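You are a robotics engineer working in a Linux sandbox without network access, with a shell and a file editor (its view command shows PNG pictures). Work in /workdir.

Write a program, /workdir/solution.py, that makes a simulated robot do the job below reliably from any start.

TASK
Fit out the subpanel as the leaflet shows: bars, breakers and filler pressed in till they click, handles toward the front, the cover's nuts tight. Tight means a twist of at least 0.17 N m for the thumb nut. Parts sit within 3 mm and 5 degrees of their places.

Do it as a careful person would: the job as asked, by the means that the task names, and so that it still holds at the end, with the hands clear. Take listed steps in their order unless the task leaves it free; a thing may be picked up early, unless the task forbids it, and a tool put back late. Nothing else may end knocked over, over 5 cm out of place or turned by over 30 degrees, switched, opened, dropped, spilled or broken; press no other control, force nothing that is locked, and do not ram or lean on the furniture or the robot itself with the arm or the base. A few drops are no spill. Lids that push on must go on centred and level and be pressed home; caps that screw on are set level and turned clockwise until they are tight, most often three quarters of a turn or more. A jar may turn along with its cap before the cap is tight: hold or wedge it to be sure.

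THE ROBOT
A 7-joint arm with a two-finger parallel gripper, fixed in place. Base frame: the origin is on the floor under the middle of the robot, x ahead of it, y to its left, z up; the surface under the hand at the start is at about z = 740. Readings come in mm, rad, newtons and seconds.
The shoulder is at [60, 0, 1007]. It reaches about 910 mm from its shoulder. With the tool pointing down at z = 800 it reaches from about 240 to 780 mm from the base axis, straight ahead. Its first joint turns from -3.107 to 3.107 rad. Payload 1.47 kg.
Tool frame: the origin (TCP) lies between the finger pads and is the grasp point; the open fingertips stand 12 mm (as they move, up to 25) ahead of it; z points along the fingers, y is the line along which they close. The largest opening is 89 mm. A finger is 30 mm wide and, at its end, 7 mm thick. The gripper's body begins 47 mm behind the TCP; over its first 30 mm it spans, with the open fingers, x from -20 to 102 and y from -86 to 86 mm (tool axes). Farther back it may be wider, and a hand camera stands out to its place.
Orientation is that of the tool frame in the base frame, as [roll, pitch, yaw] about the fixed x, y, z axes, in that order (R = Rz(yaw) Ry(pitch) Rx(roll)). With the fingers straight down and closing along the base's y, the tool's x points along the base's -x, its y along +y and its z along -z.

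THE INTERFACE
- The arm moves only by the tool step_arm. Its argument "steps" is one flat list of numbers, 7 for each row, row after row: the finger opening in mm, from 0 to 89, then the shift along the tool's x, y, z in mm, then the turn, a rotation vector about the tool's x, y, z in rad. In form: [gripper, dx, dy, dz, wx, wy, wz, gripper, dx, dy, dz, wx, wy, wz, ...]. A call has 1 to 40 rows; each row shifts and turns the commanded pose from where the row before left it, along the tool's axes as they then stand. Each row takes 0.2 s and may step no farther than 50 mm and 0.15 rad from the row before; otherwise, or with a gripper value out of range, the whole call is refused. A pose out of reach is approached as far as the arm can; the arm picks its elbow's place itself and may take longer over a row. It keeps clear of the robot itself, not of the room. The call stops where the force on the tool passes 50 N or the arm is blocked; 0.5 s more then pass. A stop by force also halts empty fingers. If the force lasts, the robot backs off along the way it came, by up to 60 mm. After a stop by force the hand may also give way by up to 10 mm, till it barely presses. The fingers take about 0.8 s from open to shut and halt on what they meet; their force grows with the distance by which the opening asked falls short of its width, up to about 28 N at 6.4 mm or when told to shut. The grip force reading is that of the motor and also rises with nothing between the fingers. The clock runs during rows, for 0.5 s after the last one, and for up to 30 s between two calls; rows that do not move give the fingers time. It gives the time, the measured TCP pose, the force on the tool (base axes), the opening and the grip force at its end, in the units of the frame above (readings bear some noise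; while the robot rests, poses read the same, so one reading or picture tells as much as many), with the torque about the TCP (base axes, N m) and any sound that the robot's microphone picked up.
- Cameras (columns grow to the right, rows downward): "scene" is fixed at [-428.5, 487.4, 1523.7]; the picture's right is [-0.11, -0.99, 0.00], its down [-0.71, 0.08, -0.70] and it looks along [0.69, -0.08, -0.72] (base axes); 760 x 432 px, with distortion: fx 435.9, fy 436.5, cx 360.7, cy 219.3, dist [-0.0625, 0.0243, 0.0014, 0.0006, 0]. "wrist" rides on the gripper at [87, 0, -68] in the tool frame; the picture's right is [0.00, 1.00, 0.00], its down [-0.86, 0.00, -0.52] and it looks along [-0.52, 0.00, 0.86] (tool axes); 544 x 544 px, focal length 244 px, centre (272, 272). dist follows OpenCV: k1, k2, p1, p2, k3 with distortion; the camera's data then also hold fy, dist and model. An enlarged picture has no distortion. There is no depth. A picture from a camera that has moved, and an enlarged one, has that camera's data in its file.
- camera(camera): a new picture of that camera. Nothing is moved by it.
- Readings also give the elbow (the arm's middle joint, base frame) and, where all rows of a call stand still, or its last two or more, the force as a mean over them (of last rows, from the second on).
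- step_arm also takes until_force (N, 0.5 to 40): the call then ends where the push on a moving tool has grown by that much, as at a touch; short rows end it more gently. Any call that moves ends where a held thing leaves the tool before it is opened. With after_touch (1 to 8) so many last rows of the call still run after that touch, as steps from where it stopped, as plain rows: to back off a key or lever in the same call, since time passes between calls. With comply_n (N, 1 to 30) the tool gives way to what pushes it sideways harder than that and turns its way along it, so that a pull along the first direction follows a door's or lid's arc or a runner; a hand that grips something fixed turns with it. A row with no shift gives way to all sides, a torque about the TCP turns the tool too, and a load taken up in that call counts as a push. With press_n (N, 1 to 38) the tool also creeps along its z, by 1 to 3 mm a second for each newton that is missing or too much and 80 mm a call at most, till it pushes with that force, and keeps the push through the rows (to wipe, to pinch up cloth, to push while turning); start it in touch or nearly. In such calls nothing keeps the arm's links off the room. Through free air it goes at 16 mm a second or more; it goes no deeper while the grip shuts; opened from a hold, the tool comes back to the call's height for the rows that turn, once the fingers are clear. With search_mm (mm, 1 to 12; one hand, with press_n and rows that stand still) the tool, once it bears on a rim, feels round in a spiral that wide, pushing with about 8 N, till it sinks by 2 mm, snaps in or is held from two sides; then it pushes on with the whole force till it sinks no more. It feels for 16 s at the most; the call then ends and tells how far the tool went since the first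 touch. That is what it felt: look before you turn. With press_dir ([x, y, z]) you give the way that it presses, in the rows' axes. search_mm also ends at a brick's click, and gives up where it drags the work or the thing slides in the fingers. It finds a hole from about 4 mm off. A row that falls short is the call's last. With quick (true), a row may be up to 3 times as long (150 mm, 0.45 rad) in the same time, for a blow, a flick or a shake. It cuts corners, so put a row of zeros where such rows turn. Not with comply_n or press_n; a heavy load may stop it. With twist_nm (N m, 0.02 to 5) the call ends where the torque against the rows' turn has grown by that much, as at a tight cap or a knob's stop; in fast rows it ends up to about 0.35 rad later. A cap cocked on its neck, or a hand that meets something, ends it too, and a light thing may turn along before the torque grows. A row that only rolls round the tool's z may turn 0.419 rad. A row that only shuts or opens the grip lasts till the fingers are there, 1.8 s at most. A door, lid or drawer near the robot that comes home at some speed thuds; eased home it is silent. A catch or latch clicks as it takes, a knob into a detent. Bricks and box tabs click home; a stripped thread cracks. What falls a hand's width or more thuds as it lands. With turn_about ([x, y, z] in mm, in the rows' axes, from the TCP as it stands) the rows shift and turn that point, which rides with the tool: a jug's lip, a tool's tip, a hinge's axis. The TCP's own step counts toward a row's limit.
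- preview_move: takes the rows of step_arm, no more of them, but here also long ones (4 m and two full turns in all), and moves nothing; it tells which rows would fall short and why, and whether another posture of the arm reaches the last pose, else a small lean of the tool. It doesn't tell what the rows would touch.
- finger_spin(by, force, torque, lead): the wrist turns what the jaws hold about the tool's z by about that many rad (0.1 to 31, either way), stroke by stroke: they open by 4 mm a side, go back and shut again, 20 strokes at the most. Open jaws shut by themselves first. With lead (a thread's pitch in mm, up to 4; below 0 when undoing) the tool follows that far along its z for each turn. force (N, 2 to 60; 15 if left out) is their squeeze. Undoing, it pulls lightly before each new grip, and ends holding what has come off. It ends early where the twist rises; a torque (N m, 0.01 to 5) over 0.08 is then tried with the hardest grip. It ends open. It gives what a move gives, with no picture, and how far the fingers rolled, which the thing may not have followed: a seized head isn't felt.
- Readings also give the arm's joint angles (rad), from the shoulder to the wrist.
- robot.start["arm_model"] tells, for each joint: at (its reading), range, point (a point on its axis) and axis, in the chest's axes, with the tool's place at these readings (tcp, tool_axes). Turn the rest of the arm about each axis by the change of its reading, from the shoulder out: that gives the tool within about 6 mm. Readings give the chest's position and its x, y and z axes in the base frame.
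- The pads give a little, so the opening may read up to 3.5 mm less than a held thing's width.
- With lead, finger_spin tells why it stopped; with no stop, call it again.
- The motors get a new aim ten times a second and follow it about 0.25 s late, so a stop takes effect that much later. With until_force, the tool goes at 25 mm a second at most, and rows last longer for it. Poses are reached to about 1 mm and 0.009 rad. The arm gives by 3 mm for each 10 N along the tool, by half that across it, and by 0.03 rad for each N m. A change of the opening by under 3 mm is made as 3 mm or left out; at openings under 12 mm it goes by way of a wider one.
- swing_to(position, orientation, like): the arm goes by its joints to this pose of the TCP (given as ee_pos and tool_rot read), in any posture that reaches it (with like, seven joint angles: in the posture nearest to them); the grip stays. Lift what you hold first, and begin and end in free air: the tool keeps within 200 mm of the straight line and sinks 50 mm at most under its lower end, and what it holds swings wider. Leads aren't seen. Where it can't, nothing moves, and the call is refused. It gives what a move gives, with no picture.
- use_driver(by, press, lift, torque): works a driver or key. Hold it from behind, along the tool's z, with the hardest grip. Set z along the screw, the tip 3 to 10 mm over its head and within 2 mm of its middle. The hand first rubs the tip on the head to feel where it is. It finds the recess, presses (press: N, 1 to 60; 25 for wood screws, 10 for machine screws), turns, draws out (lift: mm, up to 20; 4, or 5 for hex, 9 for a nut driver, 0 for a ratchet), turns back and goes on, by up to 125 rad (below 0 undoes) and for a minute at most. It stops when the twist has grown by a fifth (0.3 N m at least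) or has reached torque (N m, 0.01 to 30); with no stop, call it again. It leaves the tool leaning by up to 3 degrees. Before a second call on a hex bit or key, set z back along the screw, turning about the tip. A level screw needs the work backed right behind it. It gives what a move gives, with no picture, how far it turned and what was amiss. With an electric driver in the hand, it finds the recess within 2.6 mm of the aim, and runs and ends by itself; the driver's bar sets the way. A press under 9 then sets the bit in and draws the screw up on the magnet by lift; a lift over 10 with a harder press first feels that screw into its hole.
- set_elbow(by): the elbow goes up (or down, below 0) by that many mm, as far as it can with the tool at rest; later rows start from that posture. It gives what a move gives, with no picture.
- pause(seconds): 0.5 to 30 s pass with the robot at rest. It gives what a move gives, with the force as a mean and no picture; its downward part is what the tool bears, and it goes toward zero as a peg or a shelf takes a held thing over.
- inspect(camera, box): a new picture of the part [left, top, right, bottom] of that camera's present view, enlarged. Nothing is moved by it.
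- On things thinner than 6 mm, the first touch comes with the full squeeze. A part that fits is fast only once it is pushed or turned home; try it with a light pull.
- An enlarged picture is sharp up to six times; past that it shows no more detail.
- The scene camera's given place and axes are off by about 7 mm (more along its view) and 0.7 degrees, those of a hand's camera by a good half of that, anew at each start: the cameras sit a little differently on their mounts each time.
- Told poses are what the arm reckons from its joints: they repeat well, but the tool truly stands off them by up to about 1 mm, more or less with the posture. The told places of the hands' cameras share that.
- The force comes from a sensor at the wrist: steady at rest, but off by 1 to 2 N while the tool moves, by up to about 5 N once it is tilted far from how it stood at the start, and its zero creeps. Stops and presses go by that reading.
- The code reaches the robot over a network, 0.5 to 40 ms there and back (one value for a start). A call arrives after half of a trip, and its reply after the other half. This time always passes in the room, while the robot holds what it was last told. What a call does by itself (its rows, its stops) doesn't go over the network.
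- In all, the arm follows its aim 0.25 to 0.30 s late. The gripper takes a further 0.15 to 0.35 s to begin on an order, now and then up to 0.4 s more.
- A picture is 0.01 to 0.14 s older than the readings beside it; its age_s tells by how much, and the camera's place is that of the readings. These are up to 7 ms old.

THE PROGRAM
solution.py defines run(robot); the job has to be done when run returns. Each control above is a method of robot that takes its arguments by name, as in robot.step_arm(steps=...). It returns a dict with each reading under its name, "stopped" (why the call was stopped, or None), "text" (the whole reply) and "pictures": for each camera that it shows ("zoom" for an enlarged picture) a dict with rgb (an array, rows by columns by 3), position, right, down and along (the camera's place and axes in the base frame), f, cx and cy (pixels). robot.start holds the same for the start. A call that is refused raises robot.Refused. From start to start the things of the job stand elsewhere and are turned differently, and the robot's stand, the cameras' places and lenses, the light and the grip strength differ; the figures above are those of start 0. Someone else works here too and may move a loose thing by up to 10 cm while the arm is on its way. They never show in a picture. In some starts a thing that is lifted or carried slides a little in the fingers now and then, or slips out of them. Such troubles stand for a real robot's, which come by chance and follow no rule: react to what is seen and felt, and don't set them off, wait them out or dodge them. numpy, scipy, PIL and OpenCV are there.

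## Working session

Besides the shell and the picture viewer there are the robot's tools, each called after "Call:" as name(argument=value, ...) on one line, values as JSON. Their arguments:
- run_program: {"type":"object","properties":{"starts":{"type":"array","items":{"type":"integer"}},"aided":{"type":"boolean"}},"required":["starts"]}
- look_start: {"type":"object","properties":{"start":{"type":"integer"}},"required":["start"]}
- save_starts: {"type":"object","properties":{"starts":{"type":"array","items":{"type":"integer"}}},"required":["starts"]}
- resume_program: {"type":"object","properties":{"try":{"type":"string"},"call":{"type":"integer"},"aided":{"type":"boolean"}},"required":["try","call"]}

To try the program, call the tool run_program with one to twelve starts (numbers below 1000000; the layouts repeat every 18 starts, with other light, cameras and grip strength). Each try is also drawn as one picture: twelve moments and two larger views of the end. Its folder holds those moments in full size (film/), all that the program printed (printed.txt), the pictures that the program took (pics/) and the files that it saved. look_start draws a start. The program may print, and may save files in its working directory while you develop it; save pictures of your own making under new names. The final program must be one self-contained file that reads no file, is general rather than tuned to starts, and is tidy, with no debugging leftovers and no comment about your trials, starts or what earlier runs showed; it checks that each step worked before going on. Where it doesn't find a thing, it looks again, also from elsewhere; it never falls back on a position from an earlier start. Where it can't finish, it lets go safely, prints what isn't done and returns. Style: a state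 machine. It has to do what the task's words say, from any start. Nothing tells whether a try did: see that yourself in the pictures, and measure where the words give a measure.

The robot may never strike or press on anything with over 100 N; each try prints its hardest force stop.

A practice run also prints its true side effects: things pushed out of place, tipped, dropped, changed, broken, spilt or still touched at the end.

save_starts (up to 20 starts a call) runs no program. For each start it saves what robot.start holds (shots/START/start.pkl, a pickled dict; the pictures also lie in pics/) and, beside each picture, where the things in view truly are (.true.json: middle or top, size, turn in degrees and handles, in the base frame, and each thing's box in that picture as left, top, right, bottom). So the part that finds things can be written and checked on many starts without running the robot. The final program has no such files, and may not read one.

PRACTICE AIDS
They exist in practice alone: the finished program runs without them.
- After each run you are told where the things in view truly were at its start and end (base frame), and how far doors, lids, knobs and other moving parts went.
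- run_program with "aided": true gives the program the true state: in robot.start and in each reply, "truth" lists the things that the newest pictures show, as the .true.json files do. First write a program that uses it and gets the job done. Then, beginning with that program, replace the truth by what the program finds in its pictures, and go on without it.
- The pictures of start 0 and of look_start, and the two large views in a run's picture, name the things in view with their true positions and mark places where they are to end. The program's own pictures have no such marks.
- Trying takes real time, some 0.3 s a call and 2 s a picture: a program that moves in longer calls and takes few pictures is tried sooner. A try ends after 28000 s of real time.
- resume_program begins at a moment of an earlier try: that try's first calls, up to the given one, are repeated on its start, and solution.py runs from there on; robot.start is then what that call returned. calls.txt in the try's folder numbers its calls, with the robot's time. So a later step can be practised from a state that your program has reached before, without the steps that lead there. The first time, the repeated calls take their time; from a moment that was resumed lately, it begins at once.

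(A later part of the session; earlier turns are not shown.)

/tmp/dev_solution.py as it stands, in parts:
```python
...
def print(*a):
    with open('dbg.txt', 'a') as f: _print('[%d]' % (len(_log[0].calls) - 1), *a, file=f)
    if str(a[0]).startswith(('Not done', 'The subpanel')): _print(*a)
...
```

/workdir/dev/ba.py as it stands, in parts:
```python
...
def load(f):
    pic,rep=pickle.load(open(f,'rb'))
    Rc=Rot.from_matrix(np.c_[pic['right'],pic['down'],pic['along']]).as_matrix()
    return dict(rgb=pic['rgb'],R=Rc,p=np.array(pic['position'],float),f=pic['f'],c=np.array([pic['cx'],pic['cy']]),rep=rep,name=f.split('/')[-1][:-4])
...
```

```bash
cd /workdir; cat src/h_job.py
```

```text
# ---------------------------------------------------------------- the job

SURVEY_POINTS = ((-330, 0), (-130, -160), (120, -160), (330, -160), (500, -110),
                 (480, 80), (330, 30), (190, 70), (-100, 90))
MOST_SETBACKS, MOST_MOVES, MOST_STROKES = 12, 24, 16
STROKE = 4.4        # by which the wrist turns a nut in one grip
SNUG_NM, TIGHT_NM, DRAG_FORCE = 0.1, 0.27, 6


class Job:
    """The state machine. Each state does one step, checks it, and returns the next state."""

    def __init__(self, robot):
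        self.arm = Arm(robot)
        self.room = Room(self.arm.kinematics)
        self.random = np.random.default_rng(0)
        self.todo = list(TASKS)
        self.panel = self.planner = self.bench = self.thing = self.move = None
        self.held = None                            # the pose of the thing in the fingers, in the tool's frame
        self.box_stands, self.box_before = [], []   # where the box is watched from, and how it last looked
        self.clipped = []                           # the fitted parts that have clicked home
        self.left_loose = 0                         # how many of them came loose and would not click again
        self.trouble_spot = self.arm.tool[:3, 3]
        self.setbacks = self.moves = self.second_tries = 0

    def run(self):
        state = self.find_box
        while state:
            try:
                state = state()
            except Setback as setback:
                print(f'Setback in {state.__name__}: {setback}')
                self.setbacks += 1
                state = self.recover if self.setbacks <= MOST_SETBACKS else self.give_up

    @property
    def task(self):
        return self.todo[0]

    @property
    def how(self):
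        return HANDLING[self.task.kind]

    # ---- moving and looking

    def burden(self):
        """The opening, the load and the solids that a swing has to allow for."""
        if self.arm.width is None:
            return self.arm.opening, None, self.room.solids()
        return self.arm.opening, (self.move.thing.shape, self.held), self.room.solids(self.move.thing)

    def travel(self, T, joints=None):
        """Swings through free air to T."""
        arm, kinematics = self.arm, self.arm.kinematics
        joints = kinematics.solve(T) if joints is None else joints
        if joints is None:
            raise NoWay('a pose is out of reach')
        for via in self.room.route(arm.joints, joints, *self.burden()):
            arm.swing(kinematics.chain(via)[0], via)
        arm.swing(T, joints)

    def rise(self, height=LIFT):
        self.arm.settle(above(self.arm.tool, height), within=5)

    def touch(self, hand, opening):
        """Comes down on a thing's top. Tells whether the fingertips bear about where they should."""
        arm = self.arm
        arm.jaws(opening)
        self.travel(above(hand, LIFT))
        if not arm.sink(above(hand, 16), 8, 5):
            arm.settle(above(hand, 16), within=0.5)
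            arm.sink(above(hand, -4), 2)
        print('  touch', arm.tool[2, 3] - hand[2, 3], arm.force)  #dbg
        return arm.tool[2, 3] - hand[2, 3] < 7

    def view(self, target, distance, sight=-EZ, points=None):
        """A list with a picture of the target; an empty one if the camera can't get there."""
        for T, joints in itertools.islice(self.room.viewpoints(target, distance, sight), 0, 15, 3):
            try:
                self.travel(T, joints)
            except NoWay:
                continue
            return [self.arm.look(points)]
        return []

    def box_frame(self):
        return apply(self.panel, block(both(150), both(104), (15, RIM_Z)).corners)

    def box_views(self):
        """Pictures of the box from four sides; from the same places each time."""
        self.arm.jaws(OPEN)
        views = []
        for T, joints in self.box_stands:
            self.travel(T, joints)
            views.append(self.arm.look(self.box_frame()))
        return views

    def examine(self, kinds, centre, solids):
        """Looks at a place on the bench from four sides, and seeks one of some kinds there."""
        size = max(SHAPES[kind].radius for kind in kinds)
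        frame = centre + rectangle(both(size + 60), both(size + 60), 0)
        views = [view for i in range(4) for view in self.view(
            centre, 200 + size, unit(0.5 * self.panel[:3, :3] @ level(i * np.pi / 2) - EZ), frame)]
        clues = [Clue(view, [] if 'panel cover' in kinds else solids) for view in views]
        return seek(kinds, clues, centre, 20 + size / 2, self.room.floor, solids, self.random)

    def missing(self):
        """The kinds of which fewer are known than are still needed."""
        return list(Counter(task.kind for task in self.todo) - Counter(thing.kind for thing in self.room.loose))

    def in_box(self, thing):
        return (np.abs(apply(inverse(self.panel), thing.middle)[:2]) < BOX.high[:2]).all()

    def off_seat(self, thing):
        """The thing's pose as seen from its seat, in the nearest of the turns that make no difference."""
        poses = [inverse(self.panel @ flat(*self.task.seat, yaw * DEG)) @ thing.pose for yaw in self.how.yaws]
        return max(poses, key=lambda T: T[0, 0])

    # ---- states: getting to know the bench

    def find_box(self):
        arm = self.arm
        arm.jaws(OPEN)
        foot = arm.kinematics.shoulder * (1, 1, 0) + EZ * BENCH_Z
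        ahead = heading(arm.tool[:3, 3] - foot) / 2
        for swivel in (0, 0.7, 0.35, -0.35, -0.7, 1.05, -1.05, 1.4, -1.4):
            for view in self.view(foot + level(ahead + swivel + 0.1 * self.setbacks) * 480, 510):
                rough, score = spot_box(view)
                if score > 0.6:
                    self.panel = rough
                    return self.calibrate
        raise Setback('the box is not in sight')

    def calibrate(self):
        """Measures the box, and with it how the camera sits on the hand."""
        arm, room = self.arm, self.room
        room.fixed, room.boards = [(BOX, self.panel)], [(board_shape(1100), self.panel @ shift(-550, 135))]
        views = self.view(self.panel[:3, 3], 340, points=self.box_frame())
        rough = fit_resting(BOX, self.panel, views, reach=14, lift=10)[0]
        for target, distance, side, lean in (
                ((0, 0, 30), 300, 0, 0), ((0, 0, 30), 320, -45, 0), ((0, 0, 0), 260, 0, -CAMERA_PITCH),
                ((170, -30, 0), 350, 90, -CAMERA_PITCH), ((-170, -30, 0), 350, 90, -CAMERA_PITCH),
                ((0, 0, 0), 260, 180, -CAMERA_PITCH), ((0, 0, 30), 300, 180, 0), ((0, 0, 30), 320, -135, 0)):
            T = aiming(apply(rough, target), distance, rough[:3, :3] @ level(side * DEG), lean)
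            joints = room.posture(T, OPEN, room.solids())
            if joints is not None:
                self.travel(T, joints)
                views.append(arm.look(self.box_frame()))
        panel, mount, misfit = calibrate(rough, views)
        print('calibrated', xyt(panel), mount[:3, 3], misfit, len(views))  #dbg
        if misfit > 1.5:
            raise Setback('the views of the box do not agree')
        self.panel, arm.mount = panel, mount
        room.fixed, room.floor = [(BOX, panel)], panel[2, 3]
        self.box_stands = [stand for i in range(4) for stand in itertools.islice(room.viewpoints(
            apply(panel, EZ * 40), 300, unit(0.45 * panel[:3, :3] @ level(i * np.pi / 2) - EZ)), 1)]
        self.box_before = self.box_views()
        self.planner = Planner(room, panel, self.random)
        _dump('ref', (panel, mount))  #dbg
        return self.survey

    def survey(self):
        """Finds the parts that are still to be fitted. A repeated survey looks from other places."""
        room = self.room
        self.arm.jaws(OPEN)
        aside = level(2.4 * self.setbacks) * 35 * bool(self.setbacks)
        views = [view for x, y in SURVEY_POINTS
                 for view in self.view(apply(self.panel, aside + (x, y, 0)), 400 - 30 * (self.setbacks % 3))]
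        self.bench = BenchMap(self.panel, views)
        room.boards = self.bench.boards()
        room.loose = find_things(self.bench, [task.kind for task in self.todo], room.fixed + room.boards)
        room.stand = room.stand or [(STAND, moved(thing.pose, -EZ * COVER_STAND))
                                    for thing in room.loose if thing.kind == 'panel cover']
        print('survey', len(views), len(room.boards), len(room.loose), 'of', len(self.todo), self.missing())  #dbg
        return self.search

    def search(self):
        """Seeks a missing part by what has changed in the box, then wherever the bench shows something odd."""
        room, kinds = self.room, self.missing()
        self.planner.clearings = self.bench.clearings(room.solids())
        if not kinds:
            return self.choose
        loose = [thing.solid for thing in room.loose]
        clues = [Clue(view, loose, before) for view, before in zip(self.box_views(), self.box_before)]
        score, thing = seek(kinds, clues, self.panel[:3, 3], 180, room.floor, room.fixed + loose, self.random)
        places = sorted(self.bench.oddities(room.solids()), key=lambda p: np.linalg.norm(p - self.trouble_spot))
        if score < SURE: print('  oddities', [apply(inverse(self.panel), p)[:2].round() for p in places])  #dbg
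        for place in [*places[:2], self.trouble_spot, *places[2:4]]:
            if score < SURE:
                found = self.examine(kinds, np.r_[place[:2], room.floor + 20], room.solids())
                score, thing = max((score, thing), found, key=lambda option: option[0])
        if score < LIKELY:
            return self.choose
        room.loose.append(thing)
        return self.search

    def choose(self):
        """Picks the thing to go on with; one that has fallen into the box comes first."""
        if self.loose_clips() > 0:
            return self.reseat
        if not self.todo:
            return self.finish
        things = [thing for thing in self.room.loose if thing.kind == self.task.kind or self.in_box(thing)]
        if not things:
            raise Setback(f'no {self.task.kind} is in sight')
        self.thing = min(things, key=lambda thing: (
            not self.in_box(thing), not thing.upright, np.linalg.norm(thing.middle - self.arm.kinematics.shoulder)))
        return self.study

    def study(self):
        """Makes sure of what the chosen thing is, how it lies and what stands round it."""
        thing, room = self.thing, self.room
        self.arm.jaws(OPEN)
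        if self.in_box(thing):
            return self.plan
        others = room.solids(thing)
        across = level(heading(thing.pose[:3, 1 if abs(thing.pose[2, 2]) > 0.7 else 2]))
        distance = 200 + thing.shape.radius
        views = [view for s in both(1) for view in self.view(thing.middle, distance, unit(0.6 * s * across - EZ))]
        found, fit = identify(thing, family(thing.kind), views, others)
        print('study', found.kind, found.pose[2, :3], found.middle - thing.middle, round(fit.support, 2), [round(float(likeness(Thing(k, t.pose), views, others)), 2) for k in family(thing.kind) for t in twins(found)])  #dbg
        doubtful = fit.support < 0.42 or np.abs(found.pose[2, :3]).max() < 0.99
        score, closer = self.examine([thing.kind], thing.middle, others) if doubtful else (0, None)
        if score > SURE:
            found = closer
        elif not confirmed(found, fit, views, others):
            raise Setback(f'the {thing.kind} is not where it was')
        thing.kind, thing.pose = found.kind, found.pose
        for other in room.loose:
            if other is not thing and np.linalg.norm(other.middle - thing.middle) < 180:
                if has_gone(other, views, room.solids(other)):
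                    raise Setback(f'the {other.kind} is not where it was')
        return self.plan if thing.kind == self.task.kind else self.choose

    def plan(self):
        thing, task = self.thing, self.task
        self.moves += 1
        if self.moves > MOST_MOVES:
            raise Setback(f'the {thing.kind} has been moved too often')
        seat = self.panel @ shift(*task.seat)
        x, y, z = apply(inverse(seat), thing.middle) - thing.shape.middle
        if thing.kind == task.kind == 'thumb nut' and np.hypot(x, y) < 4:   # on its stud, it can only be upright
            thing.pose = seat @ shift(z=max(z - 1, 0))
        off = self.off_seat(thing)
        seated = (thing.kind == task.kind and np.hypot(*off[:2, 3]) < 2.5 and off[2, 3] < self.how.bears + 3.5
                  and off[2, 2] > np.cos(2.5 / thing.shape.radius) and off[0, 0] > 0.95)
        self.move = None
        if seated and self.second_tries < 3:
            self.second_tries += 1
            if self.how.press:
                self.move = Move(thing, np.eye(4), 0, 0, thing.pose @ inverse(off))
                return self.push
            self.move = self.planner.fitting(thing, task, self.room.solids(thing))
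        if self.move:
            self.move.in_place = True
        else:
            self.move = self.planner.plan(thing, task)
        if not self.move:
            raise Setback(f'there is no way to take the {thing.kind}')
        m = self.move; print('plan', m.thing.kind, (m.goal - m.thing.pose)[:3, 3] if not m.width else 'final' if m.rest is None else (apply(inverse(self.panel), m.rest[:3, 3]).round(), m.rest[2, :3]), 'from', apply(inverse(self.panel), m.thing.middle), 'lean', [round(np.degrees(np.arcsin(-(T @ m.hold)[2, 0]))) for T in (m.thing.pose, m.goal)], round(m.width), round(m.opening), m.in_place)  #dbg
        return self.approach if self.move.width else self.drag

    # ---- states: moving a thing

    def approach(self):
        """Goes above the thing and takes a last look at it."""
        arm, move, thing = self.arm, self.move, self.move.thing
        others = self.room.solids(thing)
        self.travel(above(move.hand, LIFT), self.room.posture(move.hand, move.opening, [], LIFT))
        views = [arm.look(surroundings(thing))]
        T, fit = fit_resting(*thing.solid, views, near(thing.middle, others, 130), 3.0)
        print('  hover', apply(T, thing.shape.middle) - thing.middle, round(fit.support, 2), round(fit.seen), arm.joints)  #dbg
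        if any(move.skew):
            return self.take
        if confirmed(Thing(thing.kind, T), fit, views, others):
            thing.pose = moved(thing.pose, apply(T - thing.pose, thing.shape.middle)) if 'nut' in thing.kind else T
        elif thing.rests_at(self.room.floor):
            raise Setback(f'the {thing.kind} is not where it was')
        return self.take

    def take(self):
        arm, move, thing = self.arm, self.move, self.move.thing
        hand = move.hand
        self.planner.failures.append(hand)
        arm.jaws(move.opening)
        arm.settle(above(hand, LIFT), within=1)
        if arm.sink(above(hand, 12), 8, 6):
            raise Setback(f'the hand met something on its way to the {thing.kind}')
        arm.settle(above(hand, 12), within=0.5)
        arm.sink(hand, 3, 6)
        if arm.off(hand) > 3:
            raise Setback(f'the hand met something at the {thing.kind}')
        arm.grasp(move.width)
        self.planner.failures.pop()
        error = inverse(arm.tool) @ hand
        print('  take', error[:3, 3], rotation_vector(error) * 1e3, arm.opening, arm.force, arm.joints)  #dbg
        self.held = twist(np.r_[error[:3, 3] * (1, 0, 1), rotation_vector(error) * EY]) @ inverse(move.hold)
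        return self.fasten if move.in_place else self.lift

    def lift(self):
        """Lifts the thing a little and, while it is still low, takes it away from the edge of the bench."""
        arm, move = self.arm, self.move
        start = arm.tool
        if arm.sink(moved(start, EZ * 22), 6, 15):
            self.planner.failures.append(start)
            arm.jaws(move.opening)
            raise Setback(f'the {move.thing.kind} did not come up')
        change = self.planner.inland_shift(arm.joints, move.thing.middle, *self.burden())
        if change is not None:
            print('  inland', change)  #dbg
            arm.settle(moved(arm.tool, change), within=5)
        return self.carry

    def carry(self):
        """Carries the thing above its goal, no higher than need be."""
        arm, move, kinematics = self.arm, self.move, self.arm.kinematics
        ends = arm.tool, move.goal @ inverse(self.held)
        final = kinematics.solve(move.goal @ move.hold, leeway=LEEWAY)
        ways = []
        for height in (28, 40, 55, 70, 84, 96, 106, 120):
            rises = [self.room.floor + height - lowest(move.thing.shape, T @ self.held) for T in ends]
            tops = [moved(T, EZ * rise) for T, rise in zip(ends, np.maximum(rises, (0, 25)))]
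            stops = [kinematics.solve(tops[0], arm.joints, 2 * LEEWAY), kinematics.solve(tops[1], final, LEEWAY)]
            if all(stop is not None for stop in stops):
                stops = kinematics.straight(*stops) or stops
                ways.append((tops, stops))
                if self.room.clear(stops, 10, *self.burden()):
                    break
        if not ways:
            raise NoWay(f'there is no way to carry the {move.thing.kind}')
        tops, stops = ways[-1]
        print('  carry', height, len(stops), np.round(stops[-1] - stops[0], 1))  #dbg
        arm.settle(tops[0], within=5)
        for joints in stops[1:-1]:
            self.travel(kinematics.chain(joints)[0], joints)
        self.travel(tops[1], stops[-1])
        return self.lower if move.rest is None else self.set_down

    def set_down(self):
        arm, move = self.arm, self.move
        hand = move.goal @ inverse(self.held)
        if not arm.sink(moved(hand, EZ * 12), 8, 5):
            arm.sink(moved(hand, -EZ * 8), 1.5, 2.5)
        print('  set down', arm.tool[2, 3] - hand[2, 3], arm.force, arm.joints)  #dbg
        bore = abs(arm.tool[2, 3] - hand[2, 3]) < 12
        arm.jaws(move.opening)
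        arm.stay(3)
        move.thing.pose = move.rest
        arm.line(above(arm.tool, 10), 4)
        self.rise(LIFT - 10)
        if not bore:
            raise Setback(f'the {move.thing.kind} met something as it was set down')
        return self.survey if self.in_box(move.thing) else self.study

    def drag(self):
        """Bears on the top of a thing that can't be gripped where it lies, and draws it along."""
        arm, move = self.arm, self.move
        if self.touch(move.hand, 0):
            end = moved(arm.tool, (move.goal - move.thing.pose)[:3, 3])
            for _ in range(4):
                arm.press(DRAG_FORCE, 4)
                arm.line(end, 2, press_n=DRAG_FORCE, until_force=15)
                print('  dragged', apply(inverse(self.panel), arm.tool[:3, 3]), arm.force, str(arm.stopped)[:20])  #dbg
                if not arm.stopped:
                    break
            arm.press(1.5, 5)
        self.trouble_spot = arm.tool[:3, 3]
        self.rise()
        return self.survey

    # ---- states: fitting a part

    def height(self):
        """How far the held part is above its seat."""
        return (self.arm.tool @ self.held - self.move.goal)[2, 3]

    def lower(self):
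        """Lowers the part in line with its seat till it bears. It gives way to a neighbour that it touches."""
        arm, task, goal, shape = self.arm, self.task, self.move.goal, self.thing.shape
        slide = fit_slide(shape, self.held, arm.look(surroundings(Thing(task.kind, arm.tool @ self.held))))
        print('  slide', round(slide, 1))  #dbg
        if slide > 2.2:
            self.held = moved(self.held, -arm.tool[2, :3] * (slide - 0.7))
        hand, foot = goal @ inverse(self.held), self.held[:3, 3]
        arm.settle(moved(hand, EZ * self.height()), foot, 2)
        idle = arm.force
        for height in (64, 40, 18) if 'breaker' in task.kind else (18,):
            if height > self.height():
                continue
            if arm.sink(moved(hand, EZ * height), 8, 5):
                break
            f0 = arm.force - idle  #dbg
            if arm.ease(hand, foot, idle):
                hand = moved(hand, (apply(arm.tool, foot) - goal[:3, 3]) * (1, 1, 0))
            print('  line', (inverse(self.move.goal) @ arm.tool @ self.held)[:3, 3], self.panel[:3, :3].T @ f0, self.panel[:3, :3].T @ (arm.force - idle))  #dbg
        else:
            arm.sink(moved(hand, -EZ * 4), 2)
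        print('  bears', (inverse(self.move.goal) @ arm.tool @ self.held)[:3, 3], arm.force, arm.clicks)  #dbg
        bears = NOSE_Z - self.how.tips[2] if task.hemmed_in else self.how.bears
        if self.height() > bears + 2.5:
            arm.sink(moved(arm.tool, -EZ * (self.height() + 4)), 2, 7)
            print('  again', (inverse(self.move.goal) @ arm.tool @ self.held)[:3, 3], arm.force)  #dbg
        if self.height() > bears + 2.5:
            arm.press(10, 2, search_mm=4)
            print('  search', (inverse(self.move.goal) @ arm.tool @ self.held)[:3, 3], arm.force, arm.clicks, arm.pops, str(arm.stopped)[18:70])  #dbg
        if self.height() > bears + 2.5:
            raise Setback(f'the {task.name} does not go in')
        return self.push if task.hemmed_in else self.fasten

    def fasten(self):
        return {'panel cover': self.rest_cover, 'thumb nut': self.screw}.get(self.task.kind, self.click)

    def loose_clips(self):
        """How many fitted parts have been heard to come loose, and are yet to be pressed home again."""
        return len(self.clipped) + self.arm.pops - self.arm.clicks - self.left_loose

    def press_home(self, forces=PRESS_FORCES):
        """Presses ever harder till there is a click, and eases off. Tells whether it clicked."""
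        arm, clicks = self.arm, self.arm.clicks
        for force in forces:
            arm.press(force)
            print('  press', force, arm.clicks, arm.pops, apply(inverse(self.panel), arm.tool[:3, 3]), arm.force, arm.opening)  #dbg
            if arm.clicks > clicks or self.loose_clips() < 0:
                break
        arm.press(1.5, 5)
        return arm.clicks > clicks or self.loose_clips() < 0

    def press_top(self, thing):
        """Presses a part home with the fingertips, if they can get at it. Tells whether it clicked."""
        arm, press = self.arm, HANDLING[thing.kind].press
        hands = [thing.pose @ pinch(press.tips, s * level(press.side * DEG), press.opening) for s in both(1)]
        hands = [T for T in hands if self.room.posture(above(T, 15), press.opening, self.room.fixed, LIFT) is not None]
        if not hands:
            return False
        hand = max(hands, key=lambda T: T[:3, 0] @ arm.kinematics.outward(thing.middle))
        clicked = self.touch(hand, press.opening) and self.press_home(press.forces)
        self.rise()
        return clicked

    def click(self):
        return self.let_go if self.press_home() else self.push

    def push(self):
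        """Lets go of a part that sits in its place, and presses on its top."""
        if self.arm.width:
            self.release()
        if not self.press_top(Thing(self.task.kind, self.move.goal)):
            raise Setback(f'the {self.task.name} did not click')
        return self.check

    def rest_cover(self):
        self.arm.press(3)
        print('  cover', self.height(), self.arm.force)  #dbg
        if self.height() > 3:
            raise Setback('the cover does not lie on the box')
        return self.let_go

    def screw(self):
        """Runs the nut down its stud, stroke by stroke, and once it is snug, turns it slowly till it is tight.
        Between strokes the fingers open only a little, and stay above the breakers."""
        arm, width, snug, idle = self.arm, self.how.width, False, 0.0
        tips = apply(self.panel, (*self.task.seat[:2], SEAT_Z + NOSE_Z + 1.3))
        for _ in range(MOST_STROKES):
            if snug:
                arm.roll(1.5, 0.04, THREAD_PITCH, twist_nm=max(TIGHT_NM - (arm.moment[2] - idle), 0.05))
            else:
                arm.roll(max(STROKE / 2 - arm.joints[6], 0.1), 0.15, THREAD_PITCH, twist_nm=SNUG_NM)
            print('  stroke', snug, apply(inverse(self.move.goal), arm.tool[:3, 3]), arm.force, arm.moment[2], arm.opening, arm.joints[6], arm.stopped and arm.stopped[:60])  #dbg
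            twisted = 'torque' in str(arm.stopped)
            if snug and twisted:
                return self.let_go
            snug = twisted
            arm.jaws(width + 7)
            arm.roll(-STROKE / 2 - arm.joints[6])
            arm.settle(pinch(tips, level(heading(arm.tool[:3, 0])), width), within=0.7)
            idle = arm.moment[2]
            arm.grasp(width)
        self.release()
        raise Setback(f'the {self.task.name} did not come tight')

    def release(self):
        self.arm.jaws(self.how.release)
        self.arm.line(above(self.arm.tool, 15), 5)
        self.rise(LIFT - 15)

    def let_go(self):
        self.release()
        return self.check

    def check(self):
        """Looks whether the part sits in its place, and ticks it off."""
        room, thing = self.room, self.thing
        thing.pose = self.move.goal
        views = self.box_views()
        T, fit = fit_resting(*thing.solid, views, room.solids(thing), 4.0, 3.0)
        miss = apply(T, thing.shape.middle) - thing.middle
        print('  check', miss, round(fit.support, 2), round(fit.seen))  #dbg
        if fit.support < 0.25 or np.hypot(*miss[:2]) > 3.8 or miss[2] > 3.5:
            raise Setback(f'the {self.task.name} does not sit in its place')
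        room.loose.remove(thing)
        room.fixed.append(thing.solid)
        self.clipped += [thing] * bool(self.how.press)
        self.box_before = views
        print(f'Done: {self.todo.pop(0).name}')
        self.setbacks = self.moves = self.second_tries = 0
        return self.choose

    def reseat(self):
        """A fitted part was heard to come loose: presses on them, those nearest the latest work first."""
        latest = self.thing.middle
        for thing in sorted(self.clipped, key=lambda part: np.linalg.norm(part.middle - latest) or np.inf):
            if self.loose_clips() > 0:
                print('  reseat', thing.kind, self.loose_clips())  #dbg
                self.press_top(thing)
        self.left_loose += max(self.loose_clips(), 0)
        return self.choose

    # ---- states: when things go wrong, and the end

    def back_off(self):
        """Takes the hand up out of the work. It lets go of a thing that is stuck, or that it holds badly."""
        arm = self.arm
        self.trouble_spot = arm.tool[:3, 3]
        arm.stay(2)
        if arm.width and arm.sink(moved(arm.tool, EZ * 20), 5, 15):
            arm.width = None
        if not arm.width and arm.opening > arm.grip + 2:
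            arm.jaws(arm.opening + 8)
        height = self.room.floor + 200 - arm.tool[2, 3]
        if not arm.width and height > 0:
            arm.sink(above(arm.tool, height), 8, 12)

    def recover(self):
        """Puts a held thing back where it was taken; with empty fingers, looks over the bench anew."""
        self.back_off()
        if self.arm.width:
            self.planner.failures.append(self.move.hand)
            T = self.move.hand @ inverse(self.move.hold)
            self.move = replace(self.move, goal=T, rest=T)
            return self.carry
        return self.survey if self.planner else self.find_box

    def give_up(self):
        try:
            self.recover()
            if self.arm.width:
                self.carry()
                self.set_down()
        except Setback as setback:
            print(f'Setback in letting go: {setback}')
        return self.finish

    def finish(self):
        undone = [task.name for task in self.todo]
        if self.left_loose or self.loose_clips() > 0:
            undone.append('a part that came loose and has not clicked home again')
        print('Not done: ' + ', '.join(undone) if undone else 'The subpanel is fitted out.')


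def run(robot):
    Job(robot).run()
```

```bash
cd /workdir; cat src/d_arm.py; cat solution.py | tail -60
```

```text
# ---------------------------------------------------------------- the arm

class Setback(Exception):
    """A step didn't work out."""


class NoWay(Setback):
    """A move was not made, because it can't be."""


LEEWAY = 0.08       # by which a joint may pass the range that plans keep to


class Kinematics:
    """The arm's joints, in postures with the elbow about upright."""

    LOW = np.array([-2.3, -1.0, -1.0, 0.65, -2.2, -0.8, -2.93])
    HIGH = np.array([2.3, 1.6, 1.0, 3.0, 2.2, 2.6, 2.93])

    def __init__(self, start):
        model = start['arm_model']
        chest = pose(start['chest position'], np.transpose(start['chest axes']))
        self.at = np.array(model['at'])
        self.points = apply(chest, model['point'])
        self.axes = np.array([unit(chest[:3, :3] @ axis) for axis in model['axis']])
        self.tool = chest @ pose(model['tcp'], Rotation.from_matrix(np.transpose(model['tool_axes'])).as_matrix())
        self.shoulder = self.points[0]

    def chain(self, joints):
        """The tool's pose, and a point and the axis of each joint."""
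        R, t, points, axes = np.eye(3), np.zeros(3), [], []
        for point, axis, angle in zip(self.points, self.axes, joints - self.at):
            points.append(R @ point + t)
            axes.append(R @ axis)
            R = R @ cv2.Rodrigues(axis * angle)[0]
            t = points[-1] - R @ point
        return pose(t, R) @ self.tool, np.array(points), np.array(axes)

    def solve(self, T, near=None, leeway=0.0):
        """The joints for a pose, well within their ranges, or None. With leeway they may come closer to the ends."""
        if near is None:
            joints = np.array([heading(T[:3, 3] - 200 * T[:3, 2] - self.shoulder), 0.2, 0, 1.7, 0, 1.2, 0])
            joints[6] = heading(self.chain(joints)[0][:3, :3].T @ T[:3, 0])
        else:
            joints = np.array(near, float)
        for step in range(30):
            now, points, axes = self.chain(joints)
            error = np.r_[(T - now)[:3, 3] / 300, cv2.Rodrigues(T[:3, :3] @ now[:3, :3].T)[0].ravel()]
            if near is None and step == 5:
                joints[6] = (joints[6] + np.pi) % (2 * np.pi) - np.pi
            if np.abs(error).max() < 1e-3 and step > 5:
                return joints if ((joints > self.LOW - leeway) & (joints < self.HIGH + leeway)).all() else None
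            excess = joints[6] - np.clip(joints[6], -2.8, 2.8)
            wish = -np.array([0, 0, joints[2], 0, joints[4], 0, excess]) * (step < 12)
            ease = np.array([1, 1, 0.05, 1, 0.5, 1, 0.005 if excess and step >= 5 else 1])
            J = np.vstack([np.cross(axes, now[:3, 3] - points).T / 300, axes.T])
            change = wish + ease * (J.T @ np.linalg.solve(J * ease @ J.T + 1e-5 * np.eye(6), error - J @ wish))
            joints += change * min(1, 0.6 / (np.abs(change).max() + 1e-9))
        return None

    def reach_spare(self, T):
        """About how much farther out than T the arm reaches."""
        shoulder = apply(inverse(T), self.shoulder)
        return 638 - np.hypot(np.hypot(*shoulder[:2]) - 76, shoulder[2] + 247)

    def balls(self, joints):
        """The tool's pose, and the centres and radii of balls that hold the forearm and wrist."""
        T, points, axes = self.chain(joints)
        forearm = np.linspace(points[3], points[5], 6)[:5]
        wrist = points[5] + np.outer(both(22), axes[5])
        housing = apply(T, np.outer((-165, -215, -260), EZ))
        return T, np.vstack([forearm, wrist, housing]), np.repeat((75, 56, 47), (5, 2, 3))

    @staticmethod
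    def between(start, goal, step):
        """The postures on the way between two others, so close that no part of the arm goes much over a step."""
        way = np.abs(goal - start) @ (800, 700, 400, 550, 300, 350, 240)
        return np.linspace(start, goal, int(way / step) + 3)[1:-1]

    def straight(self, start, goal):
        """Postures from one to another, so many that a tool that tilts keeps to the line between them; or None."""
        a, b = self.chain(start)[0], self.chain(goal)[0]
        way = np.linspace(start, goal, 9)
        tilt = np.linalg.norm(np.diff([self.chain(joints)[0][:3, 2] for joints in way], axis=0), axis=1).sum()
        shares = np.linspace(0, 1, 2 + int(tilt / 0.45))[1:-1]
        vias = [self.solve(pose(a[:3, 3] + share * (b - a)[:3, 3], self.chain(joints)[0][:3, :3]), joints, LEEWAY)
                for share, joints in zip(shares, start + np.outer(shares, goal - start))]
        return None if any(via is None for via in vias) else [start, *vias, goal]

    @staticmethod
    def effort(start, goal):
        """How much the wrist has to turn between two postures, and how cramped it is in the second."""
        return (np.abs(goal - start) @ (0, 0, 0.5, 0, 0.3, 0, 0.4)
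                + ramp(abs(goal[6]), 2.3, 2.9) + ramp(abs(goal[4]), 1.5, 2.2) + 2 * ramp(abs(goal[5]), 0.45, 0.1))

    def outward(self, point):
        return level(heading(point - self.shoulder))


class Arm:
    """The robot's controls, with its latest readings."""

    def __init__(self, robot):
        self.robot = robot
        self.kinematics = Kinematics(robot.start)
        self.mount = np.eye(4)
        self.grip = OPEN
        self.clicks = self.pops = 0     # how often a part was heard to click home, and to come loose
        self.width = None               # of the thing in the fingers
        self.note(robot.start)
        self.lens = View(robot.start['pictures']['wrist'], self.tool, self.opening, self.mount)

    def note(self, reply):
        self.tool = pose(reply['ee_pos'], Rotation.from_euler('xyz', reply['tool_rot']).as_matrix())
        self.joints = np.array(reply['joint angles'])
        self.force, self.moment = np.array(reply['wrist_force']), np.array(reply['moment'])
        self.opening = reply['finger_gap']
        self.stopped = reply['stopped']
        heard = ' '.join(line for line in reply['text'].splitlines() if line.startswith('heard'))
        self.clicks += heard.count('snap') + heard.count('click')
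        self.pops += heard.count('pop')

    def call(self, control, **arguments):
        try:
            self.note(getattr(self.robot, control)(**arguments))
        except self.robot.Refused as refusal:
            raise NoWay(f'{control} was refused: {refusal}') from None
        if self.width and (self.opening < self.width - 4.5 or 'left the tool' in str(self.stopped)):
            self.width = None
            raise Setback('the thing slipped out of the fingers')

    def rows(self, rows, **options):
        for first in range(0, len(rows), 40):
            steps = [float(v) for row in rows[first:first + 40] for v in (self.grip, *row)]
            self.call('step_arm', steps=steps, **options)
            if self.stopped:
                break

    def stay(self, rows, **options):
        self.rows(np.zeros((rows, 6)), **options)

    def jaws(self, opening):
        self.grip, self.width = float(np.clip(opening, 0, OPEN)), None
        self.stay(1)

    def grasp(self, width):
        """Shuts the fingers on a thing of this width. From then on, losing it is a setback.
        The tips advance as they close from wide, so on a wide thing they first feel whether it is there."""
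        for opening in (width - 8, 0) if width > 40 else (0,):
            self.jaws(opening)
            if not -4.5 < self.opening - width < 3:
                raise Setback('the fingers did not close on the thing as they should')
        self.width = width

    def line(self, T, step=40.0, **options):
        """Moves straight by the difference between T and where the tool stands."""
        change = inverse(self.tool) @ T
        travel, spin = change[:3, 3], rotation_vector(change)
        n = int(max(np.linalg.norm(travel) / step, np.linalg.norm(spin) / 0.12)) + 1
        self.rows([np.r_[turn(-spin * i / n)[:3, :3] @ travel, spin] / n for i in range(n)], **options)

    def off(self, T):
        """How far the tool is from T; a turn counts as the way it makes at 80 mm."""
        change = inverse(self.tool) @ T
        return max(np.linalg.norm(change[:3, 3]), 80 * np.linalg.norm(rotation_vector(change)))

    def settle(self, T, point=(0, 0, 0), within=0.3):
        """Goes to T in free air and corrects till a point of the tool's frame is where it belongs."""
        if self.off(T) > within:
            self.line(T)
        for _ in range(4):
            error = apply(T, point) - apply(self.tool, point)
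            if self.stopped or np.linalg.norm(error) < within:
                break
            self.line(moved(self.tool, error))
        if self.stopped or self.off(T) > 5:
            raise Setback(f'the hand did not get there ({self.stopped})')

    def ease(self, T, point, idle):
        """Like settle, but where the force differs sideways from its idle reading, the tool gives way instead.
        Tells whether it did."""
        touched = False
        for _ in range(4):
            push = (self.force - idle) * (1, 1, 0)
            touched |= np.linalg.norm(push) > 1.3
            error = 0.35 * push if touched else (apply(T, point) - apply(self.tool, point)) * (1, 1, 0)
            if np.linalg.norm(error) < 0.3:
                break
            self.line(moved(self.tool, error))
        return touched

    def roll(self, angle, step=0.4, lead=0.0, **options):
        """Turns about the tool's z, and goes along it by lead for each turn."""
        n = int(abs(angle) / step) + 1
        self.rows([np.r_[EZ * lead / (2 * np.pi), EZ] * angle / n] * n, **options)

    def sink(self, T, step, force=4.0):
        """Goes down to T unless it touches something on the way; tells whether it did."""
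        self.line(T, step, until_force=force)
        return bool(self.stopped)

    def press(self, force, rows=8, **options):
        """Pushes straight down."""
        self.stay(rows, press_n=force, press_dir=(-self.tool[2, :3]).tolist(), **options)

    def swing(self, T, joints):
        """Goes to T by the joints; where the robot refuses that, by rows along the same way."""
        try:
            self.call('swing_to', position=T[:3, 3].tolist(), like=joints.tolist(),
                      orientation=Rotation.from_matrix(T[:3, :3]).as_euler('xyz').tolist())
        except NoWay:
            print('  swing refused')  #dbg
            way = self.kinematics.between(self.joints, joints, 30)
            stops = [self.tool] + [self.kinematics.chain(posture)[0] for posture in way] + [T]
            changes = [inverse(a) @ b for a, b in zip(stops, stops[1:])]
            self.rows([np.r_[change[:3, 3], rotation_vector(change)] for change in changes])
        if self.stopped:
            raise Setback(f'the arm was stopped ({self.stopped})')
        if self.off(T) > 8:
            raise NoWay('the arm fell short')

    def look(self, points=None):
        """A picture of the hand's camera, enlarged to take in the given points."""
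        self.call('pause', seconds=0.5)
        if points is None:
            reply = self.robot.camera(camera='wrist')
        else:
            width = self.lens.size.min()
            pixels = np.clip(self.lens.pixels(apply(inverse(self.tool @ CAMERA @ self.mount), points)), 0, width)
            side = int(np.clip(np.ptp(pixels, axis=0).max(), width / 4, width))
            corner = np.clip((pixels.min(0) + pixels.max(0) - side) / 2, 0, width - side).astype(int)
            reply = self.robot.inspect(camera='wrist', box=np.r_[corner, corner + side].tolist())
        return View(next(iter(reply['pictures'].values())), self.tool, self.opening, self.mount)


def aiming(target, distance, side, lean=-CAMERA_PITCH):
    """The hand's pose in which its camera has the target in the middle of its picture."""
    T = leaning(side, lean)
    return moved(T, target - apply(T @ CAMERA, EZ * distance))
import numpy as np
def run(robot):
    def nut():
        r = robot.camera(camera='wrist')
        return [(x['centre'], x['yaw']) for x in r['truth'] if 'nut' in x['name'] and x['centre'][2] > 800]
    r = robot.pause(seconds=.5); print(r['moment'], r['joint angles'][6], nut())
    for i in range(14):
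        r = robot.step_arm(steps=[0,0,0,0,0,0,0.015] + [0]*14)
        print(r['moment'][2], r['joint angles'][6], r['tool_rot'][2], nut())
```

```bash
cd /workdir; cat > solution.py <<'EOF'
import numpy as np
def run(robot):
    def nut():
        r = robot.camera(camera='wrist')
        return [(x['centre'][2], x['yaw']) for x in r['truth'] if 'nut' in x['name'] and x['centre'][2] > 800]
    r = robot.pause(seconds=.5); print(r['moment'], r['joint angles'][6], nut())
    for i in range(22):
        r = robot.step_arm(steps=[0,0,0,0,0,0,0.03]*2 + [0]*14)
        m = r['moment'][2]
        r2 = robot.pause(seconds=1)
        print(m, r2['moment'][2], r['joint angles'][6], r['finger_gap'], r['wrist_force'], nut(), [l for l in r['text'].splitlines() if l.startswith('heard')])
EOF
grep -n "stroke" runs/043_start71/dbg.txt | tail -12; grep -n "stroke" runs/043_start74/dbg.txt | tail -12
```

```text
159:[688]   stroke True [-0.23 -0.46 34.65] [-0.1  0.5  0.2] -0.03 24.2 -1.653 stopped in row 10: the torque grew by the amount asked; the 
170:[730]   stroke False [-0.92  0.7  36.45] [-0.4  3.9 -1.1] 0.03 24.6 2.068 None
171:[738]   stroke False [-1.32  1.42 33.95] [-1.9  3.3  0.6] 0.01 24.6 1.923 None
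172:[745]   stroke False [-0.97  0.89 34.35] [-1.9  3.4  0.6] 0.04 24.2 1.925 None
173:[749]   stroke False [-0.97  0.89 34.05] [-1.9  2.6  0.4] 0.03 24.6 1.922 None
174:[753]   stroke False [-0.8   0.63 33.85] [-0.9  3.7  0.5] 0.04 24.6 1.922 None
175:[757]   stroke False [-1.17  1.25 34.25] [-1.7  2.6  0.3] 0.02 25.0 1.927 None
176:[761]   stroke False [-1.05  1.18 34.15] [-0.6  2.7  0.1] 0.03 25.0 1.92 None
177:[765]   stroke False [-1.09  0.96 34.15] [-2.3  2.6  0.3] 0.02 25.0 1.929 None
178:[772]   stroke False [-1.78  1.61 33.65] [-1.8  3.9  0.2] 0.03 25.0 1.925 None
179:[776]   stroke False [-1.83 -0.16 34.35] [-0.6 -0.2  0.3] -0.08 25.0 0.49 stopped in row 19: the torque grew by the amount asked; the 
180:[784]   stroke True [ 0.76  0.22 34.35] [-1.3 -0.8  1.2] -0.16 24.2 -1.553 stopped in row 14: the torque grew by the amount asked; the 
167:[738]   stroke True [-0.58 -0.4  34.  ] [-1.2 -1.8  0.1] -0.03 24.4 -1.817 stopped in row 9: the torque grew by the amount asked; the c
179:[786]   stroke False [-0.62  0.37 34.7 ] [-3.4 -1.4  0.4] 0.03 24.8 2.178 None
180:[790]   stroke False [ 0.58  1.57 34.3 ] [-3.9  1.  -0.2] 0.03 24.8 2.136 None
181:[795]   stroke False [ 0.58  1.71 34.2 ] [-2.8  3.2  0.1] 0.01 24.4 2.1 None
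182:[799]   stroke False [ 0.44  1.43 34.3 ] [-3.8  2.5  0.1] 0.02 24.4 2.101 None
183:[803]   stroke False [ 0.51  1.36 34.1 ] [-3.9  3.8 -0.1] 0.01 24.8 2.103 None
184:[807]   stroke False [ 0.3   1.29 34.2 ] [-3.3  3.6 -0.1] 0.0 24.8 2.101 None
185:[815]   stroke False [ 0.51  1.5  33.9 ] [-4.9  2.1 -0.3] 0.03 24.8 2.121 None
186:[819]   stroke False [ 0.37  1.22 34.4 ] [-2.4  2.5  0.1] 0.02 24.4 2.11 None
187:[828]   stroke False [ 1.01  2.42 33.6 ] [-3.4  4.2  0.2] 0.02 24.8 2.093 None
188:[832]   stroke False [-1.05 -0.19 34.1 ] [-1.6 -0.6  0.3] -0.09 24.8 -1.037 stopped in row 9: the torque grew by the amount asked; the c
189:[837]   stroke True [ 0.16  0.58 34.7 ] [-1.8  0.4 -0.1] -0.07 24.8 -1.986 stopped in row 6: the torque grew by the amount asked; the c
```

Call:
resume_program(try="043_start74", call=738, aided=true)

```text
start 74: the program ran to its end; ended at 1151 s after 68 calls; force stops 0; side effects: sub nut0 is still touched; picture: runs/046_start74/film.png
truly, at the start (base frame, mm): panel cover middle [110.0, 598.0, 769.0], turned -135.0 degrees; terminal bar middle [134.0, 394.0, 745.0], turned 135.0 degrees; terminal bar middle [315.0, 200.0, 745.0], turned 33.0 degrees; double breaker middle [653.0, 177.0, 774.0], turned -25.0 degrees; arc fault breaker middle [430.0, 191.0, 774.0], turned -46.0 degrees; single breaker middle [570.0, 233.0, 752.0], turned 9.0 degrees; ground fault breaker middle [585.0, 88.0, 774.0], turned -54.0 degrees; single breaker middle [506.0, 166.0, 774.0], turned -45.0 degrees; arc fault breaker middle [545.0, 359.0, 774.0], turned -10.0 degrees; filler plate middle [501.0, 67.0, 750.0], turned -132.0 degrees; thumb nut middle [267.0, 250.0, 747.0], turned -26.0 degrees; thumb nut middle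 [382.0, 73.0, 747.0], turned -33.0 degrees
truly, at the end (base frame, mm): panel cover middle [339.0, 411.0, 821.0], turned -45.0 degrees; double breaker middle [304.0, 482.0, 796.0], turned -45.0 degrees; arc fault breaker middle [331.0, 455.0, 796.0], turned -45.0 degrees; single breaker middle [385.0, 402.0, 796.0], turned -44.0 degrees; ground fault breaker middle [367.0, 420.0, 796.0], turned -45.0 degrees; single breaker middle [349.0, 437.0, 796.0], turned -45.0 degrees; arc fault breaker middle [403.0, 384.0, 796.0], turned -45.0 degrees; filler plate middle [501.0, 67.0, 750.0], turned -132.0 degrees; thumb nut middle [245.0, 490.0, 819.0], turned -27.0 degrees; thumb nut middle [382.0, 73.0, 747.0], turned -33.0 degrees; subpanel leaflet middle [433.0, 710.0, 873.0], turned -48.0 degrees
[0.16, -0.19, -0.02] -1.819 [(819.0, -11.0)]
0.16 0.15 -1.772 24.4 [-1.6, -2.6, 1.7] [(819.0, -14.0)] []
0.2 0.07 -1.714 24.4 [-1.5, -0.3, -0.3] [(819.0, -17.0)] []
0.26 0.14 -1.66 24.4 [-0.6, -0.3, 0.1] [(819.0, -20.0)] []
0.23 0.15 -1.602 24.8 [-1.5, -0.8, 0.6] [(819.0, -22.0)] []
0.24 0.14 -1.541 24.8 [-1.2, 1.2, -0.1] [(819.0, -23.0)] []
0.22 0.08 -1.487 24.8 [-1.4, 1.0, -0.3] [(819.0, -23.0)] []
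0.16 0.07 -1.429 24.8 [-2.2, -2.3, 0.4] [(819.0, -24.0)] []
0.12 0.01 -1.368 24.8 [-1.6, 0.8, 0.1] [(819.0, -24.0)] []
0.18 -0.04 -1.312 24.8 [-0.8, 0.6, 0.0] [(819.0, -24.0)] []
0.05 -0.09 -1.251 24.4 [-1.5, 1.0, -0.3] [(819.0, -24.0)] []
0.19 0.01 -1.199 24.4 [-1.5, -0.3, -0.4] [(819.0, -24.0)] []
0.19 0.16 -1.145 24.4 [-0.8, 2.1, -0.2] [(819.0, -24.0)] []
0.34 0.13 -1.084 24.4 [-1.1, 1.6, -0.1] [(819.0, -25.0)] []
0.26 0.21 -1.025 24.8 [-0.6, 2.4, 0.0] [(819.0, -25.0)] []
0.27 0.1 -0.967 24.8 [-1.3, -0.9, 0.3] [(819.0, -26.0)] []
0.28 0.03 -0.906 24.8 [-2.3, -1.1, 0.3] [(819.0, -26.0)] []
0.17 0.18 -0.846 24.8 [-1.4, -0.4, -0.2] [(819.0, -26.0)] []
0.09 -0.05 -0.792 24.8 [-1.4, -0.2, -0.1] [(819.0, -26.0)] []
0.14 -0.07 -0.731 24.8 [-2.2, -1.9, 1.1] [(819.0, -26.0)] []
0.0 -0.11 -0.674 24.4 [-0.3, 1.4, -0.2] [(819.0, -26.0)] []
0.24 0.04 -0.621 23.9 [-1.1, -1.4, 0.2] [(819.0, -27.0)] []
0.32 0.27 -0.564 24.4 [0.5, 2.7, -0.5] [(819.0, -27.0)] []
```

```bash
cd /workdir; cat dev/log.py; cat > /tmp/mn.py <<'EOF'
import pickle,glob,numpy as np
for d in sorted(glob.glob('runs/04[23]_start*')):
    try: L=pickle.load(open(d+'/log.pkl','rb'))
    except Exception as e: print(d,e); continue
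    if d.endswith('62'): print(type(L), len(L), [ (type(x), (x.keys() if isinstance(x,dict) else [type(y) for y in x])) for x in (L[:2] if isinstance(L,list) else list(L.values())[:2])])
    break
EOF
python /tmp/mn.py; cat dev/calls.py; cat dev/mkres.py
```

```text
# ---- dev logger
import pickle, time, traceback
class Logged:
    def __init__(s, robot):
        s.r = robot; s.Refused = robot.Refused; s.start = robot.start; s.calls = [('start', {}, s.pack(robot.start))]
    def pack(s, rep):
        rep = dict(rep)
        rep['pictures'] = {k: dict(p, rgb=cv2.imencode('.png', np.ascontiguousarray(p['rgb'][..., :3]))[1]) for k, p in rep.get('pictures', {}).items()}
        return rep
    def __getattr__(s, name):
        def f(**kw):
            try:
                rep = getattr(s.r, name)(**kw)
            except s.Refused as e:
                s.calls.append((name, kw, str(e))); raise
            s.calls.append((name, kw, s.pack(rep)))
            return rep
        return f
_run = run
_print = print
_log = []
def print(*a):
    with open('dbg.txt', 'a') as f: _print('[%d]' % (len(_log[0].calls) - 1), *a, file=f)
    if str(a[0]).startswith(('Not done', 'The subpanel')): _print(*a)
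def xyt(T): return np.r_[T[:3,3],heading(T[:3,0])/DEG]
def run(robot):
    np.set_printoptions(suppress=True, precision=2, linewidth=170)
    r = Logged(robot); _log[:] = [r]; t = time.process_time()
    try:
        _run(r)
    except Exception:
        _print(traceback.format_exc())
    finally:
        pickle.dump(r.calls, open('log.pkl', 'wb'))
        _print('cpu', round(time.process_time() - t), 'calls', len(r.calls), 'pics', sum(1 for c in r.calls if isinstance(c[2], dict) and c[2]['pictures']))
_plan = Planner.plan
def _logged_plan(self, thing, task):
    r = self.room; t = time.process_time()
    name = lambda s: [k for k, v in SHAPES.items() if v is s][0]
    state = dict(panel=self.panel, clearings=self.clearings, floor=r.floor, fixed=[(name(s), T) for s, T in r.fixed[1:]], boards=[(s.high[0] - 10, T) for s, T in r.boards],
                 stand=[T for s, T in r.stand], loose=[(x.kind, x.pose.copy()) for x in r.loose], thing=r.loose.index(thing), task=TASKS.index(task))
    pickle.dump(state, open('plan%d.pkl' % (len(_log[0].calls) - 1), 'wb'))
    return _plan(self, thing, task)
Planner.plan = _logged_plan
def _dump(name, x): pickle.dump(x, open('%s%d.pkl' % (name, len(_log[0].calls) - 1), 'wb'))
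<class 'list'> 944 [(<class 'tuple'>, [<class 'str'>, <class 'dict'>, <class 'dict'>]), (<class 'tuple'>, [<class 'str'>, <class 'dict'>, <class 'dict'>])]
exec(open('/workdir/dev/lib.py').read())
C=loadlog(sys.argv[1]); a,b=int(sys.argv[2]),int(sys.argv[3])
for i in range(a,min(b+1,len(C))):
    n,kw,r=C[i]
    k={x:(np.round(y,2).tolist() if x!='steps' else (len(y)//7,y[0],np.round(np.reshape(y,(-1,7))[:,1:].sum(0),2).tolist())) for x,y in kw.items() if x not in('camera','orientation','press_dir')}
    if n in('pause',): continue
    print(i,n,k,'->',r if isinstance(r,str) else [r.get(x) for x in ('ee_pos','wrist_force','finger_gap')+(('joint angles',) if len(sys.argv)>4 else ())]+[(r['stopped'] or '')[:90]]+[l[:160] for l in r['text'].split('\n') if l.split(':')[0] not in ('time_s','ee_pos','tool_rot','wrist_force','moment','finger_gap','finger_force','joint angles','elbow','chest position','chest axes',"joints allow a turn about the tool's z of") and not l.startswith(('stopped','mean')) and 'ee_pos' in r])
"""mkres.py RUN NDONE [extra python]: writes /tmp/res.py, a harness that goes on after NDONE tasks; prints the call to resume at"""
import sys,glob,pickle,re
import numpy as np
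d,n=sys.argv[1],int(sys.argv[2])
P,M=pickle.load(open(sorted(glob.glob(f'/workdir/runs/{d}/ref*.pkl'))[-1],'rb'))
calls=[int(l[1:l.index(']')]) for l in open(f'/workdir/runs/{d}/dbg.txt') if 'Done:' in l]
start=pickle.load(open(f'/workdir/runs/{d}/log.pkl','rb'))[0][2]
open('/tmp/res.py','w').write(f'''

_Job = Job
def _resume(robot):
    robot.start.update({ {k:np.array(start[k]).tolist() if k!='arm_model' else {a:np.array(b).tolist() for a,b in start[k].items()} for k in ('arm_model','chest position','chest axes')}!r})
    r0 = robot.pause(seconds=0.5); robot.start.update({{k: v for k, v in r0.items() if not k.startswith('chest')}}); robot.start['pictures'] = robot.camera(camera='wrist')['pictures']
    j = Job(robot); arm, room = j.arm, j.room
    j.panel, arm.mount = np.array({P.tolist()}), np.array({M.tolist()})
    room.fixed, room.floor = [(BOX, j.panel)], j.panel[2, 3]
    room.boards = [(board_shape(1100), j.panel @ shift(-550, 135))]
    for task in TASKS[:{n}]:
        j.thing = Thing(task.kind, j.panel @ shift(*task.seat)); room.fixed.append(j.thing.solid); j.todo.pop(0)
        j.clipped += [j.thing] * bool(HANDLING[task.kind].press)
    arm.clicks = len(j.clipped)
    j.box_stands = [s for i in range(4) for s in itertools.islice(room.viewpoints(apply(j.panel, EZ * 40), 300, unit(0.45 * j.panel[:3, :3] @ level(i * np.pi / 2) - EZ)), 1)]
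    j.box_before = j.box_views(); j.planner = Planner(room, j.panel, j.random)
    _dump('ref', (j.panel, arm.mount))
    j.find_box = j.survey
    {sys.argv[3] if len(sys.argv)>3 else ''}
    j.run()
_run = _resume
''')
print('resume at',calls[n-1])
```

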